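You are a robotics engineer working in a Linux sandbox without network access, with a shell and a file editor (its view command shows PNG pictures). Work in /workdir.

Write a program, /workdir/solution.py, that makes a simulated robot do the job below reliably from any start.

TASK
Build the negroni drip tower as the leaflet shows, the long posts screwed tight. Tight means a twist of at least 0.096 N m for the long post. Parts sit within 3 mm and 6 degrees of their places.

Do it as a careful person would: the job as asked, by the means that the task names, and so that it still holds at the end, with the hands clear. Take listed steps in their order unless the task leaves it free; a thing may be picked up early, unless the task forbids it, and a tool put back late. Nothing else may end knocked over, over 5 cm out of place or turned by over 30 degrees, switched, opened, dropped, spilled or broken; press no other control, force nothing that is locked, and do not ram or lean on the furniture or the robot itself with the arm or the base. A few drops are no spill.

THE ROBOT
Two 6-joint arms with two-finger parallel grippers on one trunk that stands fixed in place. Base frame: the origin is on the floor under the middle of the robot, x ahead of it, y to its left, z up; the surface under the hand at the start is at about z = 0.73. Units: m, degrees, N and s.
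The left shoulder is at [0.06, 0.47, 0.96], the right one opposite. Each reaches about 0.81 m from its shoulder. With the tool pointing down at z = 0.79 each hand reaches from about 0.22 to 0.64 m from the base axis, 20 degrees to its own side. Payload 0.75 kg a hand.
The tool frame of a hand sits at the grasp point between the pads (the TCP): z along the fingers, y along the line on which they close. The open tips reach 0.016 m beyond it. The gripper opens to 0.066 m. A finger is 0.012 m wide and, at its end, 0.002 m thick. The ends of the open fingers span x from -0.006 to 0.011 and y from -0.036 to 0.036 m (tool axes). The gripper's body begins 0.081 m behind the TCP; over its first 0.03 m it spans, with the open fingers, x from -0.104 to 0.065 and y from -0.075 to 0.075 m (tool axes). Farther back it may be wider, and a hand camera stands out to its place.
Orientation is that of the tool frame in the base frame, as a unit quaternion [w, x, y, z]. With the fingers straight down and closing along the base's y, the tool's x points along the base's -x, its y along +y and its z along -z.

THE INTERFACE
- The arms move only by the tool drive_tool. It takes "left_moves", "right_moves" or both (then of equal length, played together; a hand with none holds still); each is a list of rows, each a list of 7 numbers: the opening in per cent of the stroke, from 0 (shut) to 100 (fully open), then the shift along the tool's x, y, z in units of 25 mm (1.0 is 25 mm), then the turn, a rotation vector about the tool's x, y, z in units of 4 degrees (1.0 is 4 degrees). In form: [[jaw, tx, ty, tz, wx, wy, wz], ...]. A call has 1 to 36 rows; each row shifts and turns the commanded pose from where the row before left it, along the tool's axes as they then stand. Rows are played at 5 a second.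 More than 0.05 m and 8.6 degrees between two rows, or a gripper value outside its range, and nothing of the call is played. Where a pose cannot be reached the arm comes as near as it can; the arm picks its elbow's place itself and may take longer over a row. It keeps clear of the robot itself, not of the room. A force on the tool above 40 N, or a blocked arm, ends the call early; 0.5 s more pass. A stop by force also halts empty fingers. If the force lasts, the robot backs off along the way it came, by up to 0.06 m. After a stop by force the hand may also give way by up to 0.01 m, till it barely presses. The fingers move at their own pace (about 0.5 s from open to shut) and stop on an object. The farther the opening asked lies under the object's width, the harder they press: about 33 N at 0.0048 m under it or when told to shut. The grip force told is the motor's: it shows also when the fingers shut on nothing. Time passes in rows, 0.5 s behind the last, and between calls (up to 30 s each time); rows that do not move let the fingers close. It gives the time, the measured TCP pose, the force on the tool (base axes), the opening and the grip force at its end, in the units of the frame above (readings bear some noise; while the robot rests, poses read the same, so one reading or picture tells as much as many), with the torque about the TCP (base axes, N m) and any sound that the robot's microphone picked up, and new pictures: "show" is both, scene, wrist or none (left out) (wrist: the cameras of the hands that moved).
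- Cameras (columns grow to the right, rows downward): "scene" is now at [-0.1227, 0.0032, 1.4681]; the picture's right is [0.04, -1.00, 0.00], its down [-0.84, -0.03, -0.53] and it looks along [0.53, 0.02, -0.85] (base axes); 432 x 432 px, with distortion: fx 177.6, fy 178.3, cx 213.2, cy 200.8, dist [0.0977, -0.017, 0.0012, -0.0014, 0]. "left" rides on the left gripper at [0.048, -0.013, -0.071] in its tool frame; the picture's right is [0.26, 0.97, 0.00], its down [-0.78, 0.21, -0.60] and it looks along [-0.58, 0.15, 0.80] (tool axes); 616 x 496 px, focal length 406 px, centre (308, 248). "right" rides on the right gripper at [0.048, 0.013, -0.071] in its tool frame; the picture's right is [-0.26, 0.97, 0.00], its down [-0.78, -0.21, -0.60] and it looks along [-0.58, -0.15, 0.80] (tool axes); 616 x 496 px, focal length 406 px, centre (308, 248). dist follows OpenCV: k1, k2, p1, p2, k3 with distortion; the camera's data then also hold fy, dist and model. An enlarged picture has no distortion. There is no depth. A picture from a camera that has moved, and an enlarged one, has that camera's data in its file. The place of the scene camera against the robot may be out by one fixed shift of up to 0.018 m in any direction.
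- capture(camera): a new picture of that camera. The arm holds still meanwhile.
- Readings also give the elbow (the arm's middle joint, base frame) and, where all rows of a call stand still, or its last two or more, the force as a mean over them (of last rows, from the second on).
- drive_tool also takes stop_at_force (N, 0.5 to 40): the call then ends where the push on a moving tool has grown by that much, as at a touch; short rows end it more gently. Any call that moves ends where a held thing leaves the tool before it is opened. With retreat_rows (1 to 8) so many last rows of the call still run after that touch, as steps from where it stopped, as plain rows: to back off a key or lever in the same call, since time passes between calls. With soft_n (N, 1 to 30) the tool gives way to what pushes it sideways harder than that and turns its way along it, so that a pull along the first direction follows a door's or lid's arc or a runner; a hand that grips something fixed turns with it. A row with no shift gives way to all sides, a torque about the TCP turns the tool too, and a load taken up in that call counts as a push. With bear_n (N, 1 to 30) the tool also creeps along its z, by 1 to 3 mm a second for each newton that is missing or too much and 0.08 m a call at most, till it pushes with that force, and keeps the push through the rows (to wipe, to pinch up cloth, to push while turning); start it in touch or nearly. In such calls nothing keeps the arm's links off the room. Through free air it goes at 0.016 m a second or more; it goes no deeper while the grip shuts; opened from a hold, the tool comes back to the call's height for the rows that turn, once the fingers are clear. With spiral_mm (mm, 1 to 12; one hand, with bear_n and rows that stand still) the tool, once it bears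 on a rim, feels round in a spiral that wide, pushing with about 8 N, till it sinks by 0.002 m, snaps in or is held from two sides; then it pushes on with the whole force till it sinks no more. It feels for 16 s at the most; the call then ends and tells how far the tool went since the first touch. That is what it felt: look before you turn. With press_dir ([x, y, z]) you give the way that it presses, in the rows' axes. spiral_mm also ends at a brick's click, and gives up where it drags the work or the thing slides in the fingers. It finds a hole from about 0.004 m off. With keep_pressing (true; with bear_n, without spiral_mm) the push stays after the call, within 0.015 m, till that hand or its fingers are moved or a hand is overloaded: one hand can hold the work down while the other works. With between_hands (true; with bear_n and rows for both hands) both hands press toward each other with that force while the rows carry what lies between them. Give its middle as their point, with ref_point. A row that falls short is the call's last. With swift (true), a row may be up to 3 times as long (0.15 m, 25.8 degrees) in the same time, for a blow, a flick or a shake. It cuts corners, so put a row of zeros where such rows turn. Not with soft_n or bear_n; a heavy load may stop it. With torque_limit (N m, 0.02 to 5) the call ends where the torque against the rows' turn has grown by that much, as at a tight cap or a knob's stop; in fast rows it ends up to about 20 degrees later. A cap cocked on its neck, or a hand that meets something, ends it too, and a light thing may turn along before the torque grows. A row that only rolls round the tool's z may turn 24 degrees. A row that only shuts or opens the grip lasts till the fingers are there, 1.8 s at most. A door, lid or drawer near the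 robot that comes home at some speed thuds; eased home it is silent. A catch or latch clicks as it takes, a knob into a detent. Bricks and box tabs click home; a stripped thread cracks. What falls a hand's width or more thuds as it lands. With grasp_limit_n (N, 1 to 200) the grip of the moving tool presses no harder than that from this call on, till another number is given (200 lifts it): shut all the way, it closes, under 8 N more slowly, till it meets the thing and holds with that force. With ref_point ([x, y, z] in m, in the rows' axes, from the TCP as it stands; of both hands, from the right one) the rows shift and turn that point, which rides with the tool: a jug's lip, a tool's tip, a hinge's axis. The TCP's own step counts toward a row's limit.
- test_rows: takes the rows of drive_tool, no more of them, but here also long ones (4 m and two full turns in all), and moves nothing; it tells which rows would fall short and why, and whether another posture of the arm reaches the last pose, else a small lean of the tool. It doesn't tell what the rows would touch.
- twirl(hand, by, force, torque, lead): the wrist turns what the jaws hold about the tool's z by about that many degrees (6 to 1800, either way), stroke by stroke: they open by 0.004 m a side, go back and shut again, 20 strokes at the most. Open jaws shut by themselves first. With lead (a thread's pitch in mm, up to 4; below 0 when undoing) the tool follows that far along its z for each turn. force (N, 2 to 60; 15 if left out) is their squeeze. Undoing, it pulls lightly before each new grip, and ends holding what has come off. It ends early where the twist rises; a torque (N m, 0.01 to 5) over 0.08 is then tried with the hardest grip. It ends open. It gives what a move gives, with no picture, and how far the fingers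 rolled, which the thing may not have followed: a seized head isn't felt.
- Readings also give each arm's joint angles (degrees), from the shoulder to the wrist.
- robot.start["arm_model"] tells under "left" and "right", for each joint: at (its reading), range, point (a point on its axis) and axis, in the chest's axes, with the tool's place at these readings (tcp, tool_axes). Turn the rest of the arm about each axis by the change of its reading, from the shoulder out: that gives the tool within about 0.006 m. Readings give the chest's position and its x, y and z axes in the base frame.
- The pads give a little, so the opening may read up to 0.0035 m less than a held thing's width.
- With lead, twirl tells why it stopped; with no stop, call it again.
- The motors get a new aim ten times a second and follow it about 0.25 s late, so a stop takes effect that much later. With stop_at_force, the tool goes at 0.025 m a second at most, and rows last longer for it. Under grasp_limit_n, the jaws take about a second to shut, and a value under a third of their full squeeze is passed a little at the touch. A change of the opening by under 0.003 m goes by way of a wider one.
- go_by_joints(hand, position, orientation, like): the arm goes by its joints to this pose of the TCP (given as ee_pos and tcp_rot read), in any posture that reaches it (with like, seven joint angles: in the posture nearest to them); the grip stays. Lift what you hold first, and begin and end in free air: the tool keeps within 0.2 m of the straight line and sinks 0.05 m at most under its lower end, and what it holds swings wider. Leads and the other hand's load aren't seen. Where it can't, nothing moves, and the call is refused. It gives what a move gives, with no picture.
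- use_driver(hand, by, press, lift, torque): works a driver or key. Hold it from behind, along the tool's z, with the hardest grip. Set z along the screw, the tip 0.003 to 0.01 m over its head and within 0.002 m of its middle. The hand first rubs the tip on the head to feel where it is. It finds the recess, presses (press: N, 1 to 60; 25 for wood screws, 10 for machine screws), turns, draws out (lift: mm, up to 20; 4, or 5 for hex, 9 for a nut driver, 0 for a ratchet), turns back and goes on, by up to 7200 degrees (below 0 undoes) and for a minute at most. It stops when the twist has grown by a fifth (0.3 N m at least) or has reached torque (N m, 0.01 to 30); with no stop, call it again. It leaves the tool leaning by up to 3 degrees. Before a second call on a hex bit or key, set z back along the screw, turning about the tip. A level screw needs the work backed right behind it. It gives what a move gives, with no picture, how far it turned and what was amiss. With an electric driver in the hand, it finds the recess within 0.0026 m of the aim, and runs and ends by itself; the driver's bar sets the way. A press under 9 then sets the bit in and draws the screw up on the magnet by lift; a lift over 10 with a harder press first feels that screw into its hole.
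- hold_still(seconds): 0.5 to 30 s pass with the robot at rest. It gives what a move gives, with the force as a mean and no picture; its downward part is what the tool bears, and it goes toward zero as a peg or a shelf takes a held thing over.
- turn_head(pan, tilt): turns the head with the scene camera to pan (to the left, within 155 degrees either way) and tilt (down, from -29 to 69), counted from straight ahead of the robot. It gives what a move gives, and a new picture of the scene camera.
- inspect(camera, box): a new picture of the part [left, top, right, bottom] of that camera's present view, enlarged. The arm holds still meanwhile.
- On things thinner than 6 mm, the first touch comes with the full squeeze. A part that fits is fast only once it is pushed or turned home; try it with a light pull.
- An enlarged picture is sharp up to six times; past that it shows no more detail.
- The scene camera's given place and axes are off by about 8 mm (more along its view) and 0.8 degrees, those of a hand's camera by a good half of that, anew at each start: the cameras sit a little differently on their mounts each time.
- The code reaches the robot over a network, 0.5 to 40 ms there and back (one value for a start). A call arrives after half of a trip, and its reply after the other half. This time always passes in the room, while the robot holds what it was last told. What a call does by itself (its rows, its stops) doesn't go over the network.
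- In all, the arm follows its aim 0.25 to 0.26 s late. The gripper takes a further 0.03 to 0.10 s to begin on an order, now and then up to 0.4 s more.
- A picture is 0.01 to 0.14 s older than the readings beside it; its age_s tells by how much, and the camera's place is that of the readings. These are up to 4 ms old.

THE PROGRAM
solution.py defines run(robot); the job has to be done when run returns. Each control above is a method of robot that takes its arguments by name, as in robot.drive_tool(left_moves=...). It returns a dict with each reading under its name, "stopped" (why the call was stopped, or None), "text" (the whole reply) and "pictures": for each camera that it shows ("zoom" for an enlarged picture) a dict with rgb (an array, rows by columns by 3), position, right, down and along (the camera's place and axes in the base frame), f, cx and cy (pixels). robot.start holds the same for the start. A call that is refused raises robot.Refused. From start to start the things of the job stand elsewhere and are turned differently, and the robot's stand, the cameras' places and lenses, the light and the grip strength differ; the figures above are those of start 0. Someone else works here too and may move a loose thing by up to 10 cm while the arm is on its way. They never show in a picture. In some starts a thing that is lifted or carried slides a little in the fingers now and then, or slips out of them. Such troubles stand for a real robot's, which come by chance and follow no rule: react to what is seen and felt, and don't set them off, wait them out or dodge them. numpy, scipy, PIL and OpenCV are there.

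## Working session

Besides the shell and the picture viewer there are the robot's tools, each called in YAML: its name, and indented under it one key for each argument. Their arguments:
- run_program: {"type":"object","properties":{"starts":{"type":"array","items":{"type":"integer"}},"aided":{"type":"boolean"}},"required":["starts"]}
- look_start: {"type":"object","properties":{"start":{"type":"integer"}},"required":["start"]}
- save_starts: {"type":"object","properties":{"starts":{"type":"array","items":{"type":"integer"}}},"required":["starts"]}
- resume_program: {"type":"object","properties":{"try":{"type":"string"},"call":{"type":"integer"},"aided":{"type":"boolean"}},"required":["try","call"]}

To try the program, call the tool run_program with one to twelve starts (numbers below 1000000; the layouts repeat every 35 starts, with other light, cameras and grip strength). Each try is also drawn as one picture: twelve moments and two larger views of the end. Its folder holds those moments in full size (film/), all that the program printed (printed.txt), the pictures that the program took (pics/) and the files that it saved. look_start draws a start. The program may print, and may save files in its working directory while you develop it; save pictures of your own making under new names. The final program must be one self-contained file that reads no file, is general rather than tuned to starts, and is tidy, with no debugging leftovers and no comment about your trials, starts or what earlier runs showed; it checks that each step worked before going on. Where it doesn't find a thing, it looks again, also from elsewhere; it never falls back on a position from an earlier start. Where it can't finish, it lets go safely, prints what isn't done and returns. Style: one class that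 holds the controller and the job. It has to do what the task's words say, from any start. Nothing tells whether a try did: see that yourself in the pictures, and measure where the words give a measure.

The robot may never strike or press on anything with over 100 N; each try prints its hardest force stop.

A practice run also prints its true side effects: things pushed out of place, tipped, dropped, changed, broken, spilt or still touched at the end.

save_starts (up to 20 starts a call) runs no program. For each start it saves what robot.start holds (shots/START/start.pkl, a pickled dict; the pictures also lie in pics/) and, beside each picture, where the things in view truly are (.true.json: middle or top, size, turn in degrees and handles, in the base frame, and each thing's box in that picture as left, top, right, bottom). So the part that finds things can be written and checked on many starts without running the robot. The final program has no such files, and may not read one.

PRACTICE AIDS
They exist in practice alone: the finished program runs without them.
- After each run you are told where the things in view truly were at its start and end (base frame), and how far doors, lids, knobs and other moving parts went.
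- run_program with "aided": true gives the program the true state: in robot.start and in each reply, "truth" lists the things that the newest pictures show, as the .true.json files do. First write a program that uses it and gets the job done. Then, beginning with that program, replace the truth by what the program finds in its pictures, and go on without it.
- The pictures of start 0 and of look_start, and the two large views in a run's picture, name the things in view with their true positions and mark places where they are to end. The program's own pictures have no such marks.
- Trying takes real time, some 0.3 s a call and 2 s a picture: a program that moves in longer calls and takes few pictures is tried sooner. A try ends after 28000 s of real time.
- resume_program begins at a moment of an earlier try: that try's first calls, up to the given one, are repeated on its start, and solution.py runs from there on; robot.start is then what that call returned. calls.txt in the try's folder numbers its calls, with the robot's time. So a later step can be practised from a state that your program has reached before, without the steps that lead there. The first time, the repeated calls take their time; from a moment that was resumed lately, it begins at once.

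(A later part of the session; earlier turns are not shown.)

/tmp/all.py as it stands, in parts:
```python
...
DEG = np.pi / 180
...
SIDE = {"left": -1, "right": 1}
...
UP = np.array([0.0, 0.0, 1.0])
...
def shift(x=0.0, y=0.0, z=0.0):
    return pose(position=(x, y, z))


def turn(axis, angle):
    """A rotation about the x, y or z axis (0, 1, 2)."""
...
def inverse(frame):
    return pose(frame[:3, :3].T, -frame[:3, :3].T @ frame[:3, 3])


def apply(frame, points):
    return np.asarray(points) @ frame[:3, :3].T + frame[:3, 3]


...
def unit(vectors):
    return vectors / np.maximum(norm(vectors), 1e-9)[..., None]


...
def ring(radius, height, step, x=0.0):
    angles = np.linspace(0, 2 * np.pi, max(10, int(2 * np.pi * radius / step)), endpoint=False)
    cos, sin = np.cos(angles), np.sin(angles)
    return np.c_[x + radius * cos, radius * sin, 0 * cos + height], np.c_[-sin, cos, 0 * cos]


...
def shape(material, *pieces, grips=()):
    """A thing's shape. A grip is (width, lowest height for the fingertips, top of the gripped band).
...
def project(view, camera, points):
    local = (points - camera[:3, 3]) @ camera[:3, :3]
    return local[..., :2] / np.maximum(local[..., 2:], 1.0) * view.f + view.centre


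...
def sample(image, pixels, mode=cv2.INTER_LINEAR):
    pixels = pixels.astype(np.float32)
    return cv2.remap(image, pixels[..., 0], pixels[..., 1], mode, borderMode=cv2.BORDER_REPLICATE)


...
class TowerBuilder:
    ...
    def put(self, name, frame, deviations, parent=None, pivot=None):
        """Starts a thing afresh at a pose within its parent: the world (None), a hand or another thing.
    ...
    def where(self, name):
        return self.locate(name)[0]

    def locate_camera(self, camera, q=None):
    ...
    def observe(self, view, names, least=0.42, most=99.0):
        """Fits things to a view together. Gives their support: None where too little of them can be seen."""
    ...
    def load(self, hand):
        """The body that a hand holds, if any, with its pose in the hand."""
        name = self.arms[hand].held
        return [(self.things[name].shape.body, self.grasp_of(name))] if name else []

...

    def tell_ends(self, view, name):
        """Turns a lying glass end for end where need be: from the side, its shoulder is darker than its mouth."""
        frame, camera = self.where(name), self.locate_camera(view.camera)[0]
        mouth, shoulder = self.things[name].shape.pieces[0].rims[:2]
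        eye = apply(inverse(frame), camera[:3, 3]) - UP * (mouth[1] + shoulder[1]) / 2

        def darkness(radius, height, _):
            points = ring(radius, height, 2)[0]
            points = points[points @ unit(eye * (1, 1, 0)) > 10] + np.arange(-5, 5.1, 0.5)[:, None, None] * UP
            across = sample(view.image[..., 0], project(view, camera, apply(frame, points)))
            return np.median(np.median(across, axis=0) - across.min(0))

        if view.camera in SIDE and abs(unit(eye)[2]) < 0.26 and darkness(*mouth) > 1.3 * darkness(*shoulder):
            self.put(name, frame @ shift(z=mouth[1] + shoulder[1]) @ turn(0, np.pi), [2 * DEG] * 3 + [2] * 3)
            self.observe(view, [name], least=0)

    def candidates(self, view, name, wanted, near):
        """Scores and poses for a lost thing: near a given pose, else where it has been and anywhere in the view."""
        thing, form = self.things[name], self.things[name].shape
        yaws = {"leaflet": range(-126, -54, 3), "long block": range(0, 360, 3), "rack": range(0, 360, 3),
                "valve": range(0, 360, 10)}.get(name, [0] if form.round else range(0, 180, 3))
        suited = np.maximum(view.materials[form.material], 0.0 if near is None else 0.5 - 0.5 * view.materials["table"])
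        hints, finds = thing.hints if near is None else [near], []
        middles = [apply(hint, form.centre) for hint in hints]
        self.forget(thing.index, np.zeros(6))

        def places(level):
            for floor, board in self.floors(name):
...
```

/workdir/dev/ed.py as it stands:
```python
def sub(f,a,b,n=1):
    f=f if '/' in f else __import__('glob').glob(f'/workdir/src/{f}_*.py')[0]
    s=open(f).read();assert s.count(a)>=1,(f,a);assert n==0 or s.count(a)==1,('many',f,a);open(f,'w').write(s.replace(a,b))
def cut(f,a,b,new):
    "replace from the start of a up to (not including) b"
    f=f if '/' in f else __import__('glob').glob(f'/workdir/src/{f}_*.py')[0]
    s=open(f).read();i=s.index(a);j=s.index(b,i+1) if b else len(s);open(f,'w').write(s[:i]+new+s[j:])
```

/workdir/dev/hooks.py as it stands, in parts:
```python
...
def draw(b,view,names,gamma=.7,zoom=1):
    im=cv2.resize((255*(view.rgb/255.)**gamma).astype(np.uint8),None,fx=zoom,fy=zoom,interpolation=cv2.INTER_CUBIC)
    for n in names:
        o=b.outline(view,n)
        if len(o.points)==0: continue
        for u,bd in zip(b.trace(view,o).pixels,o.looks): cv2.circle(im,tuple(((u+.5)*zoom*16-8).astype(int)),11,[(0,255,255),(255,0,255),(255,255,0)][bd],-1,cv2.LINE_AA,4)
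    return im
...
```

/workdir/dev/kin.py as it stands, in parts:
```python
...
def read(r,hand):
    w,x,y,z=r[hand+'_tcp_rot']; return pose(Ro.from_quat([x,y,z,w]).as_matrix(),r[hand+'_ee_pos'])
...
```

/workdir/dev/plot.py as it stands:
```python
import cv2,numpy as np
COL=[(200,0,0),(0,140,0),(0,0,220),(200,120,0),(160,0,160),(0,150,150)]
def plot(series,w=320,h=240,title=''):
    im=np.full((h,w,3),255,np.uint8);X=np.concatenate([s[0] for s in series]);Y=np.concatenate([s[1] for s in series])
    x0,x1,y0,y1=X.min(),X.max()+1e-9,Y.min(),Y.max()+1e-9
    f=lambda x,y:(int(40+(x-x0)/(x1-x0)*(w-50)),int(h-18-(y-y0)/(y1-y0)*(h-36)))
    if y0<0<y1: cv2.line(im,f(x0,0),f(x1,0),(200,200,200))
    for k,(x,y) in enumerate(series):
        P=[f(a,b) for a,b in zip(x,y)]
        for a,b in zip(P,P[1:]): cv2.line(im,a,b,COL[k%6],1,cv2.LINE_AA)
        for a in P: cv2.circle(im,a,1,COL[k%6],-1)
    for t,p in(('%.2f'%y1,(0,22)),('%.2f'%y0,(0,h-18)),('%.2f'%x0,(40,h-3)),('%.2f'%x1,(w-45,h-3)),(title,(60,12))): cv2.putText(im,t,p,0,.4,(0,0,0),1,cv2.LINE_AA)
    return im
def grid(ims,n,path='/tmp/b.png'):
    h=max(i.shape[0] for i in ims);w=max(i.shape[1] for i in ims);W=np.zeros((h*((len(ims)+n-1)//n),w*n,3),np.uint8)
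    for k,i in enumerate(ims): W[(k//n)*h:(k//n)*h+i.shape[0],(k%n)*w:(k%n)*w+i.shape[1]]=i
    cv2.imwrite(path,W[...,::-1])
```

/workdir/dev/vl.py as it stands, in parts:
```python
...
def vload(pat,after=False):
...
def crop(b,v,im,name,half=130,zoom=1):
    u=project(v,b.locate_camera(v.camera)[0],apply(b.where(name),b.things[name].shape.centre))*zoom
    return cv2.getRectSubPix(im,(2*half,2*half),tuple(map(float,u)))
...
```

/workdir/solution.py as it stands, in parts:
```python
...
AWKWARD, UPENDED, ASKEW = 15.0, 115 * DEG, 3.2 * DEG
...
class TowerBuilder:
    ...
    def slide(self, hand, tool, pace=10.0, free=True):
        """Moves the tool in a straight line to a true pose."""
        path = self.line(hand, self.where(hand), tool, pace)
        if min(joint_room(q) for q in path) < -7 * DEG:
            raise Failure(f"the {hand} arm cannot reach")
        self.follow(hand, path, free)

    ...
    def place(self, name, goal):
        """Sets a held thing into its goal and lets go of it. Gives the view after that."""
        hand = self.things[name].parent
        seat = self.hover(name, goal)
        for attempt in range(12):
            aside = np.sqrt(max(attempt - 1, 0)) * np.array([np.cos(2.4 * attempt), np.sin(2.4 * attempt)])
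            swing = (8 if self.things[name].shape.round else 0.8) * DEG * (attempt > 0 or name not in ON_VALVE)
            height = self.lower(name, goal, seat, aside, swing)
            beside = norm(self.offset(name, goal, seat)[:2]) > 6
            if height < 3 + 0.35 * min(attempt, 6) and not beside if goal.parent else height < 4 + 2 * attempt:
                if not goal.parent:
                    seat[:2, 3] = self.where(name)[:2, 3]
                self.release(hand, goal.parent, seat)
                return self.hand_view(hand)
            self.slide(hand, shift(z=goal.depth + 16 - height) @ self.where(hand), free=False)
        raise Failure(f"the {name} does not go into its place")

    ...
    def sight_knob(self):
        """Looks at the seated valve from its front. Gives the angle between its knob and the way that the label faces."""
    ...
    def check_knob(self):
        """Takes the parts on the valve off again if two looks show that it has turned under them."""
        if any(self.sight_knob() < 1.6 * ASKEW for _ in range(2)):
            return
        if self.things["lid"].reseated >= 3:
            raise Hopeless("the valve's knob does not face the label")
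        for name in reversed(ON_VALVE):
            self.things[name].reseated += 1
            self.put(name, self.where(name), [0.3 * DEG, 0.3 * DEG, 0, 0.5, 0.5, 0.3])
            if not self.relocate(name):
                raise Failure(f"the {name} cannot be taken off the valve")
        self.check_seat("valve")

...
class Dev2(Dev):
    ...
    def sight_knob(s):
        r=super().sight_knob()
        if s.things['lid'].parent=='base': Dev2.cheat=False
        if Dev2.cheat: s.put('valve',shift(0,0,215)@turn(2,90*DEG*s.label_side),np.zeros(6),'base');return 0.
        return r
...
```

```bash
cd /workdir && cat > dev/y10.py <<'E'
exec(open('/workdir/dev/vl.py').read())
out=pickle.load(open('/tmp/glass.pkl','rb'));wrong={20,22,40,42,59,62,64,70,72,95,96}
def tip(b,v,frame,r):
    camera=b.locate_camera(v.camera)[0];eye=apply(inverse(frame),camera[:3,3]);across=unit(np.cross(UP,eye))
    points=np.linspace(-r,r,13)[:,None]*across+np.arange(-20,20.1,.5)[:,None,None]*UP
    profile=sample(v.image[...,0],project(v,camera,apply(frame,points)))
    closed=cv2.morphologyEx(profile,cv2.MORPH_CLOSE,np.ones((19,1),np.uint8))
    d=(closed-profile)[12:-12].max(0)
    return np.median(d)
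def dark(b,v,frame,name):
    camera=b.locate_camera(v.camera)[0];mouth, shoulder = b.things[name].shape.pieces[0].rims[:2]
    eye = apply(inverse(frame), camera[:3, 3]) - UP * (mouth[1] + shoulder[1]) / 2
    def darkness(radius, height, _):
            points = ring(radius, height, 2)[0]
            points = points[points @ unit(eye * (1, 1, 0)) > 10] + np.arange(-5, 5.1, 0.5)[:, None, None] * UP
            across = sample(v.image[..., 0], project(v, camera, apply(frame, points)))
            return np.median(np.median(across, axis=0) - across.min(0))
    return darkness(*shoulder),darkness(*mouth)
for k,(run,n,name,e) in enumerate(out):
    if name=='flask' or k==61: continue
    b,v=vload(f'{run}/vw/{n:04d}.pkl',True);F=b.where(name);G=F@shift(z=79 if name=='chamber' else 86)@turn(0,np.pi)
    if k in wrong: F,G=G,F
    eye=apply(inverse(F),b.locate_camera(v.camera)[0][:3,3])-UP*40
    r=15 if name=='chamber' else 8
    print(k,name[0],run,n,'e%.0f'%e,'side %.2f'%unit(eye)[2],'tip %.2f %.2f'%(tip(b,v,F,r),tip(b,v,G,r)),'sh %.2f %.2f'%dark(b,v,F,name))
E
OMP_NUM_THREADS=1 timeout 500 python3 dev/y10.py
```

```text
0 r 030_start1 54 e14 side 0.92 tip 0.00 0.20 sh 0.04 0.05
1 r 030_start1 56 e14 side 0.91 tip 0.00 0.09 sh 0.03 0.02
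2 r 030_start1 59 e20 side 0.03 tip 0.25 0.15 sh 0.92 0.35
3 r 030_start1 61 e20 side -0.03 tip 0.18 0.18 sh 1.02 0.24
4 r 033_start7 46 e13 side -0.30 tip 0.31 0.04 sh 0.18 0.13
5 r 033_start7 48 e13 side -0.51 tip 0.13 0.20 sh 0.08 0.10
6 r 033_start7 50 e13 side -0.28 tip 0.00 0.22 sh 0.29 0.12
7 r 033_start7 52 e13 side -0.02 tip 0.07 0.06 sh 0.89 0.18
8 r 033_start8 53 e10 side 0.56 tip 0.83 0.33 sh 0.58 1.10
9 r 033_start8 57 e11 side -0.03 tip 0.07 0.09 sh 0.83 0.27
10 r 037_start1 58 e15 side 0.92 tip 0.00 0.17 sh 0.04 0.04
11 r 037_start1 60 e15 side 0.92 tip 0.00 0.21 sh 0.05 0.08
12 r 037_start1 63 e15 side -0.00 tip 0.22 0.12 sh 1.04 0.36
13 r 037_start1 65 e15 side -0.15 tip 0.07 0.24 sh 0.74 0.13
14 r 037_start11 813 e8 side 0.02 tip 0.28 0.02 sh 1.08 0.43
15 r 037_start11 815 e8 side 0.09 tip 0.06 0.02 sh 1.06 0.37
16 r 037_start14 64 e29 side 0.61 tip 0.24 0.18 sh 0.08 0.23
17 r 037_start14 66 e6 side 0.01 tip 0.22 0.16 sh 0.98 0.39
18 r 037_start14 68 e6 side -0.00 tip 0.16 0.14 sh 0.94 0.30
20 c 037_start18 391 e23 side -0.04 tip 0.76 0.02 sh 0.17 0.18
21 c 037_start18 393 e8 side 0.04 tip 0.54 0.03 sh 0.47 0.20
22 c 037_start18 395 e24 side -0.05 tip 0.69 0.03 sh 0.07 0.20
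23 c 037_start18 397 e7 side 0.03 tip 1.04 0.01 sh 0.15 0.15
30 r 038_start13 119 e7 side 0.93 tip 0.18 1.38 sh 0.22 0.38
31 r 038_start13 121 e15 side 0.07 tip 0.04 0.13 sh 0.41 0.14
32 r 038_start13 123 e8 side -0.05 tip 0.05 0.02 sh 0.98 0.49
33 r 038_start13 125 e7 side -0.01 tip 0.09 0.02 sh 0.94 0.82
34 r 038_start13 172 e6 side -0.99 tip 0.61 0.12 sh 0.12 0.04
35 r 038_start13 175 e7 side -0.97 tip 0.65 0.04 sh 0.07 0.06
36 r 038_start13 178 e6 side 0.00 tip 0.13 0.03 sh 0.99 0.25
37 c 038_start3 155 e4 side 0.13 tip 1.21 0.02 sh 0.72 0.25
38 c 038_start3 158 e4 side 0.36 tip 0.86 0.03 sh 0.73 0.44
39 c 038_start3 160 e7 side -0.06 tip 1.27 0.01 sh 0.06 0.09
40 c 038_start3 219 e17 side -0.08 tip 0.93 0.02 sh 0.07 0.17
41 c 038_start3 221 e15 side 0.08 tip 0.81 0.18 sh 0.29 0.15
42 c 038_start3 223 e20 side -0.16 tip 1.02 0.03 sh 0.11 0.33
43 c 038_start3 225 e16 side 0.06 tip 0.77 0.14 sh 0.27 0.15
44 r 038_start5 192 e4 side 0.99 tip 0.14 0.53 sh 0.06 0.91
45 r 038_start5 195 e4 side 0.96 tip 0.17 0.64 sh 0.11 0.09
46 r 038_start5 197 e3 side -0.01 tip 0.06 0.03 sh 0.86 0.46
47 r 038_start5 245 e5 side -0.99 tip 0.55 0.04 sh 0.15 0.07
48 r 038_start5 248 e5 side -0.97 tip 0.63 0.04 sh 0.02 0.04
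49 r 038_start5 250 e3 side -0.00 tip 0.08 0.02 sh 0.97 0.45
50 r 038_start5 252 e3 side -0.06 tip 0.04 0.03 sh 1.05 0.30
51 r 039_start14 59 e6 side -0.54 tip 0.19 0.00 sh 0.13 0.00
52 r 039_start14 61 e6 side -0.83 tip 0.27 0.85 sh 0.52 0.16
53 r 039_start14 63 e5 side -0.04 tip 0.14 0.18 sh 0.76 0.11
54 r 039_start19 58 e20 side 0.06 tip 0.23 0.07 sh 1.06 0.42
55 r 039_start19 60 e21 side 0.01 tip 0.30 0.32 sh 1.11 0.69
56 r 039_start36 58 e15 side -0.03 tip 0.18 0.20 sh 1.05 0.25
57 r 039_start36 60 e14 side -0.05 tip 0.10 0.27 sh 0.82 0.40
59 c 041_start57 403 e13 side -0.13 tip 1.18 0.25 sh 0.13 0.30
60 c 041_start57 405 e13 side 0.08 tip 0.89 0.54 sh 0.15 0.10
62 c 041_start57 442 e12 side -0.08 tip 1.10 0.04 sh 0.07 0.11
63 c 041_start57 452 e14 side 0.53 tip 1.02 0.26 sh 0.74 0.60
64 c 041_start57 454 e13 side -0.06 tip 0.85 0.07 sh 0.06 0.17
65 c 041_start57 456 e14 side 0.03 tip 0.80 0.45 sh 0.17 0.11
66 c 041_start57 458 e12 side -0.02 tip 0.67 0.43 sh 0.14 0.16
67 r 041_start58 62 e16 side 0.03 tip 0.33 0.18 sh 1.07 0.36
68 r 041_start58 64 e17 side 0.01 tip 0.17 0.14 sh 0.90 0.37
70 c 042_start70 392 e30 side -0.04 tip 1.07 0.03 sh 0.08 0.14
71 c 042_start70 394 e11 side 0.04 tip 0.78 0.01 sh 0.29 0.15
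72 c 042_start70 396 e30 side -0.04 tip 0.67 0.02 sh 0.09 0.16
73 c 042_start70 402 e10 side 0.51 tip 0.96 0.17 sh 0.71 1.08
74 c 042_start70 404 e11 side -0.04 tip 1.14 0.02 sh 0.14 0.10
75 r 042_start71 60 e25 side 0.90 tip 0.00 0.49 sh 0.00 0.00
76 r 042_start71 62 e1 side 0.03 tip 0.37 0.15 sh 1.17 0.57
77 r 042_start71 64 e1 side 0.04 tip 0.34 0.20 sh 1.01 0.65
78 r 042_start77 53 e4 side -0.38 tip 0.34 0.14 sh 0.14 0.11
79 r 042_start77 55 e4 side 0.18 tip 0.05 0.01 sh 1.04 0.27
80 r 042_start77 57 e4 side 0.48 tip 1.13 0.17 sh 0.80 0.74
81 r 042_start77 59 e3 side -0.02 tip 0.10 0.01 sh 0.81 0.35
82 r 042_start78 61 e5 side -0.01 tip 0.05 0.05 sh 0.85 0.19
83 r 046_start84 59 e8 side -0.83 tip 0.50 1.14 sh 0.95 0.09
84 r 046_start84 61 e8 side -0.86 tip 0.36 0.74 sh 0.65 0.19
85 r 046_start84 63 e6 side 0.05 tip 0.23 0.22 sh 0.95 0.60
86 r 046_start84 65 e7 side -0.01 tip 0.18 0.19 sh 1.05 0.28
87 r 046_start84 694 e6 side 0.03 tip 0.38 0.09 sh 1.27 0.70
88 r 046_start84 696 e6 side 0.01 tip 0.23 0.31 sh 0.97 0.82
89 r 046_start89 54 e29 side 0.47 tip 0.12 0.16 sh 0.06 0.08
90 r 046_start89 56 e4 side 0.00 tip 0.29 0.33 sh 1.23 0.38
91 r 046_start89 58 e3 side -0.03 tip 0.17 0.26 sh 1.18 0.32
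92 r 047_start93 54 e5 side -0.82 tip 0.11 0.11 sh 0.16 0.06
93 r 047_start93 58 e5 side -0.73 tip 0.05 0.23 sh 0.51 0.21
94 r 047_start93 60 e5 side -0.06 tip 0.07 0.16 sh 0.99 0.16
95 c 049_start31 376 e22 side -0.07 tip 0.94 0.01 sh 0.08 0.19
96 c 049_start31 378 e22 side 0.04 tip 0.58 0.01 sh 0.13 0.10
```

```bash
cd /workdir && cat > /tmp/e.py <<'E'
exec(open('/workdir/dev/ed.py').read())
cut('e','    def tell_ends(','    def candidates(','''    def tell_ends(self, view, name):
        """Turns a lying glass end for end where need be.

        From the side, the chamber's foot and the reservoir's shoulder each show as a dark line.
        """
        frame, camera = self.where(name), self.locate_camera(view.camera)[0]
        mouth, shoulder = self.things[name].shape.pieces[0].rims[:2]
        length = mouth[1] + shoulder[1]
        other_way = frame @ shift(z=length) @ turn(0, np.pi)

        def darkness(way):
            facing = unit(apply(inverse(way), camera[:3, 3]) * (1, 1, 0))
            if name == "chamber":
                line, reach = np.linspace(-15, 15, 13)[:, None] * np.cross(UP, facing), 20
            else:
                line, reach = np.array([point for point in ring(*shoulder[:2], 2)[0] if point @ facing > 10]), 11
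            points = apply(way, line + np.arange(-reach, reach + 0.1, 0.5)[:, None, None] * UP)
            dips = cv2.morphologyEx(sample(view.image[..., 0], project(view, camera, points)), cv2.MORPH_BLACKHAT,
                                    np.ones((19, 1), np.uint8))
            return np.median(dips[12:-12].max(0))

        side_on = view.camera in SIDE and abs(unit(apply(inverse(frame), camera[:3, 3]) - UP * length / 2)[2]) < 0.26
        if side_on and darkness(other_way) > 1.3 * max(darkness(frame), 0.25):
            self.put(name, other_way, [2 * DEG] * 3 + [2] * 3)
            self.observe(view, [name], least=0)

''')
E
python3 /tmp/e.py; cat dev/lib.py | head -20; cat > dev/y11.py <<'E'
exec(open('/workdir/dev/vl.py').read())
out=pickle.load(open('/tmp/glass.pkl','rb'));wrong={20,22,40,42,59,62,64,70,72,95,96}
for k,(run,n,name,e) in enumerate(out):
    if name=='flask' or k==61: continue
    res=[]
    for rev in (0,1):
        b,v=vload(f'{run}/vw/{n:04d}.pkl',True);F=b.where(name);G=F@shift(z=80 if name=='chamber' else 86)@turn(0,np.pi)
        if k in wrong: F,G=G,F
        eye=apply(inverse(F),b.locate_camera(v.camera)[0][:3,3])-UP*40
        b.put(name,G if rev else F,[2*DEG]*3+[2]*3);b.tell_ends(v,name)
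        res.append(b.where(name)[:3,2]@F[:3,2]>0)
    if abs(unit(eye)[2])<.26: print(k,name[0],'side %.2f'%unit(eye)[2],*res,'' if all(res) else '<<<<')
E
OMP_NUM_THREADS=1 timeout 500 python3 dev/y11.py | column -c 160
```

```text
import glob,pickle,sys,time,json
for _f in sorted(glob.glob('/workdir/src/[a-z]_*.py')): pass
exec(compile(''.join(open(f).read() for f in sorted(glob.glob('/workdir/src/[a-y]_*.py'))),'/tmp/all.py','exec'))
open('/tmp/all.py','w').write(''.join(open(f).read() for f in sorted(glob.glob('/workdir/src/[a-y]_*.py'))))
from plot import grid,plot
np.set_printoptions(precision=2,suppress=True,linewidth=220)
KIND={'tower base':'base','copper funnel':'funnel','infusion chamber':'chamber','peel basket':'basket','drip spreader':'spreader','drip valve':'valve','reservoir lid':'lid'}
def truthposes(truth):
    out={};n={}
    for t in truth:
        k=KIND.get(t['name'],t['name'])
        if k not in SHAPES: continue
        name=k
        if k in('long post','short post','finial'): n[k]=n.get(k,0)+1;name=f'{k} {n[k]}'
        T=shift(t['centre'][0]*1e3,t['centre'][1]*1e3,t['foot_top_z'][0]*1e3)@turn(2,t['yaw']*DEG)
        if k=='valve': T=T@turn(2,-np.pi/2)@shift(-5.5)
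        out[name]=T
    return out
def draw(b,view,names,gamma=.7,zoom=1):
    im=cv2.resize((255*(view.rgb/255.)**gamma).astype(np.uint8),None,fx=zoom,fy=zoom,interpolation=cv2.INTER_CUBIC)bash: column: command not found
Exception ignored on flushing sys.stdout:
BrokenPipeError: [Errno 32] Broken pipe
```

```bash
cd /workdir && OMP_NUM_THREADS=1 timeout 500 python3 dev/y11.py | paste - - - -
```

```text
2 r side 0.03 True True 	3 r side -0.03 True True 	7 r side -0.02 True True 	9 r side -0.03 True True 
12 r side -0.00 True True 	13 r side -0.15 True True 	14 r side 0.02 True True 	15 r side 0.09 True True 
17 r side 0.01 True True 	18 r side -0.00 True True 	20 c side -0.03 True True 	21 c side 0.04 True True 
22 c side -0.05 True True 	23 c side 0.03 True True 	31 r side 0.07 False False <<<<	32 r side -0.05 True True 
33 r side -0.01 True False <<<<	36 r side 0.00 True True 	37 c side 0.13 True True 	39 c side -0.06 True True 
40 c side -0.08 True True 	41 c side 0.08 True True 	42 c side -0.15 True True 	43 c side 0.06 True True 
46 r side -0.01 True True 	49 r side -0.00 True True 	50 r side -0.06 True True 	53 r side -0.04 True True 
54 r side 0.06 True True 	55 r side 0.01 True True 	56 r side -0.03 True True 	57 r side -0.05 True True 
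59 c side -0.12 True True 	60 c side 0.08 True True 	62 c side -0.07 True True 	64 c side -0.06 True True 
65 c side 0.03 True True 	66 c side -0.02 True True 	67 r side 0.03 True True 	68 r side 0.01 True True 
70 c side -0.03 True True 	71 c side 0.04 True True 	72 c side -0.03 True True 	74 c side -0.04 True True 
76 r side 0.03 True True 	77 r side 0.04 True True 	79 r side 0.18 True True 	81 r side -0.02 True True 
82 r side -0.01 True True 	85 r side 0.05 True True 	86 r side -0.01 True True 	87 r side 0.03 True True 
88 r side 0.01 True True 	90 r side 0.00 True True 	91 r side -0.03 True True 	94 r side -0.06 True True 
95 c side -0.07 True True 	96 c side 0.04 True True 		
```

```bash
cd /workdir && cat > /tmp/t.py <<'E'
exec(open('/workdir/dev/vl.py').read())
ims=[]
for n in (121,123,125):
    b,v=vload(f'038_start13/vw/{n:04d}.pkl',True)
    ims.append(crop(b,v,draw(b,v,['reservoir'],.6,2),'reservoir',200,2))
cv2.imwrite('/tmp/b.png',np.hstack(ims)[...,::-1])
E
OMP_NUM_THREADS=1 python3 /tmp/t.py
```

```text
(no output)
```

View /tmp/b.png

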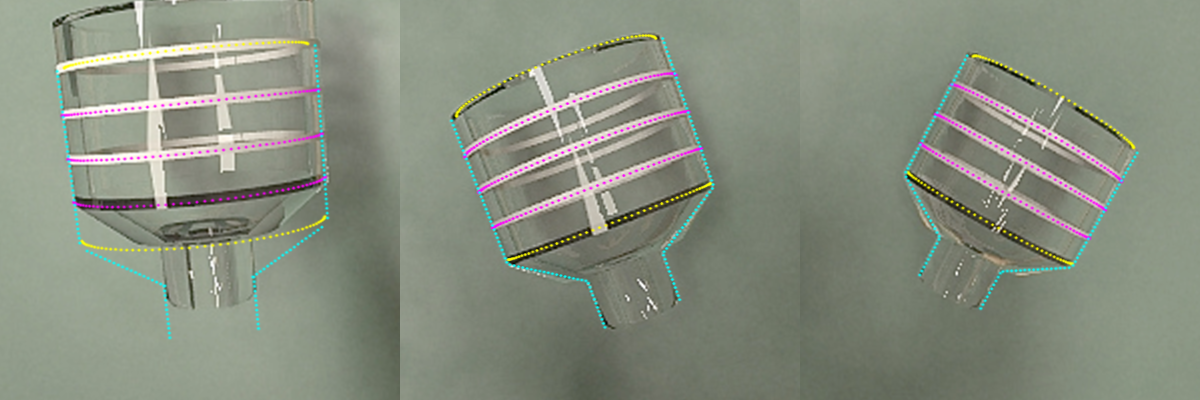

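```bash
cd /workdir && cat > /tmp/e.py <<'E'
exec(open('/workdir/dev/ed.py').read())
cut('e','            if name == "chamber":\n                line, reach','        side_on = view.camera','''            line = (np.linspace(-15, 15, 13)[:, None] * np.cross(UP, facing) if name == "chamber"
                    else np.array([point for point in ring(*shoulder[:2], 2)[0] if point @ facing > 10]))
            points = apply(way, line + np.arange(-19, 19.1, 0.5)[:, None, None] * UP)
            along = sample(view.image[..., 0], project(view, camera, points))
            ground = np.minimum(cv2.morphologyEx(along, cv2.MORPH_CLOSE, np.ones((19, 1), np.uint8)), np.median(along, axis=0))
            return np.median((ground - along)[12:-12].max(0))

''')
E
python3 /tmp/e.py; OMP_NUM_THREADS=1 timeout 500 python3 dev/y11.py | paste - - - - | grep "<<<"
```

```text
33 r side -0.01 True False <<<<	36 r side 0.00 True True 	37 c side 0.13 True True 	39 c side -0.06 True True 
```

```bash
cd /workdir && cat > /tmp/e.py <<'E'
exec(open('/workdir/dev/ed.py').read())
sub('g','''            self.slide(hand, shift(z=goal.depth + 16 - height) @ self.where(hand), free=False)
        raise''','''            self.slide(hand, shift(z=max(goal.depth + 16 - height, 5)) @ self.where(hand), free=False)
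            if attempt >= 2 and height > goal.depth + 14 and goal.parent:
                break
        raise''')
sub('g','''        if any(self.sight_knob() < 1.6 * ASKEW for _ in range(2)):
            return
''','''        angle = self.sight_knob()
        if angle < ASKEW or (angle + self.sight_knob()) / 2 < 1.5 * ASKEW:
            return
''')
E
python3 /tmp/e.py; python3 dev/lint.py; cat src/[a-z]_*.py > solution.py; python3 -m py_compile solution.py; cp solution.py /tmp/solution_v16.py; rm -rf /tmp/src_v16; cp -r src /tmp/src_v16; wc -l solution.py; md5sum solution.py
```

```text
undefined set()
no attr set() unused methods set()
unused top set() lines 2503 long 0
2503 solution.py
4074ce12c4a26a97e9db046f0b84fba1  solution.py
```

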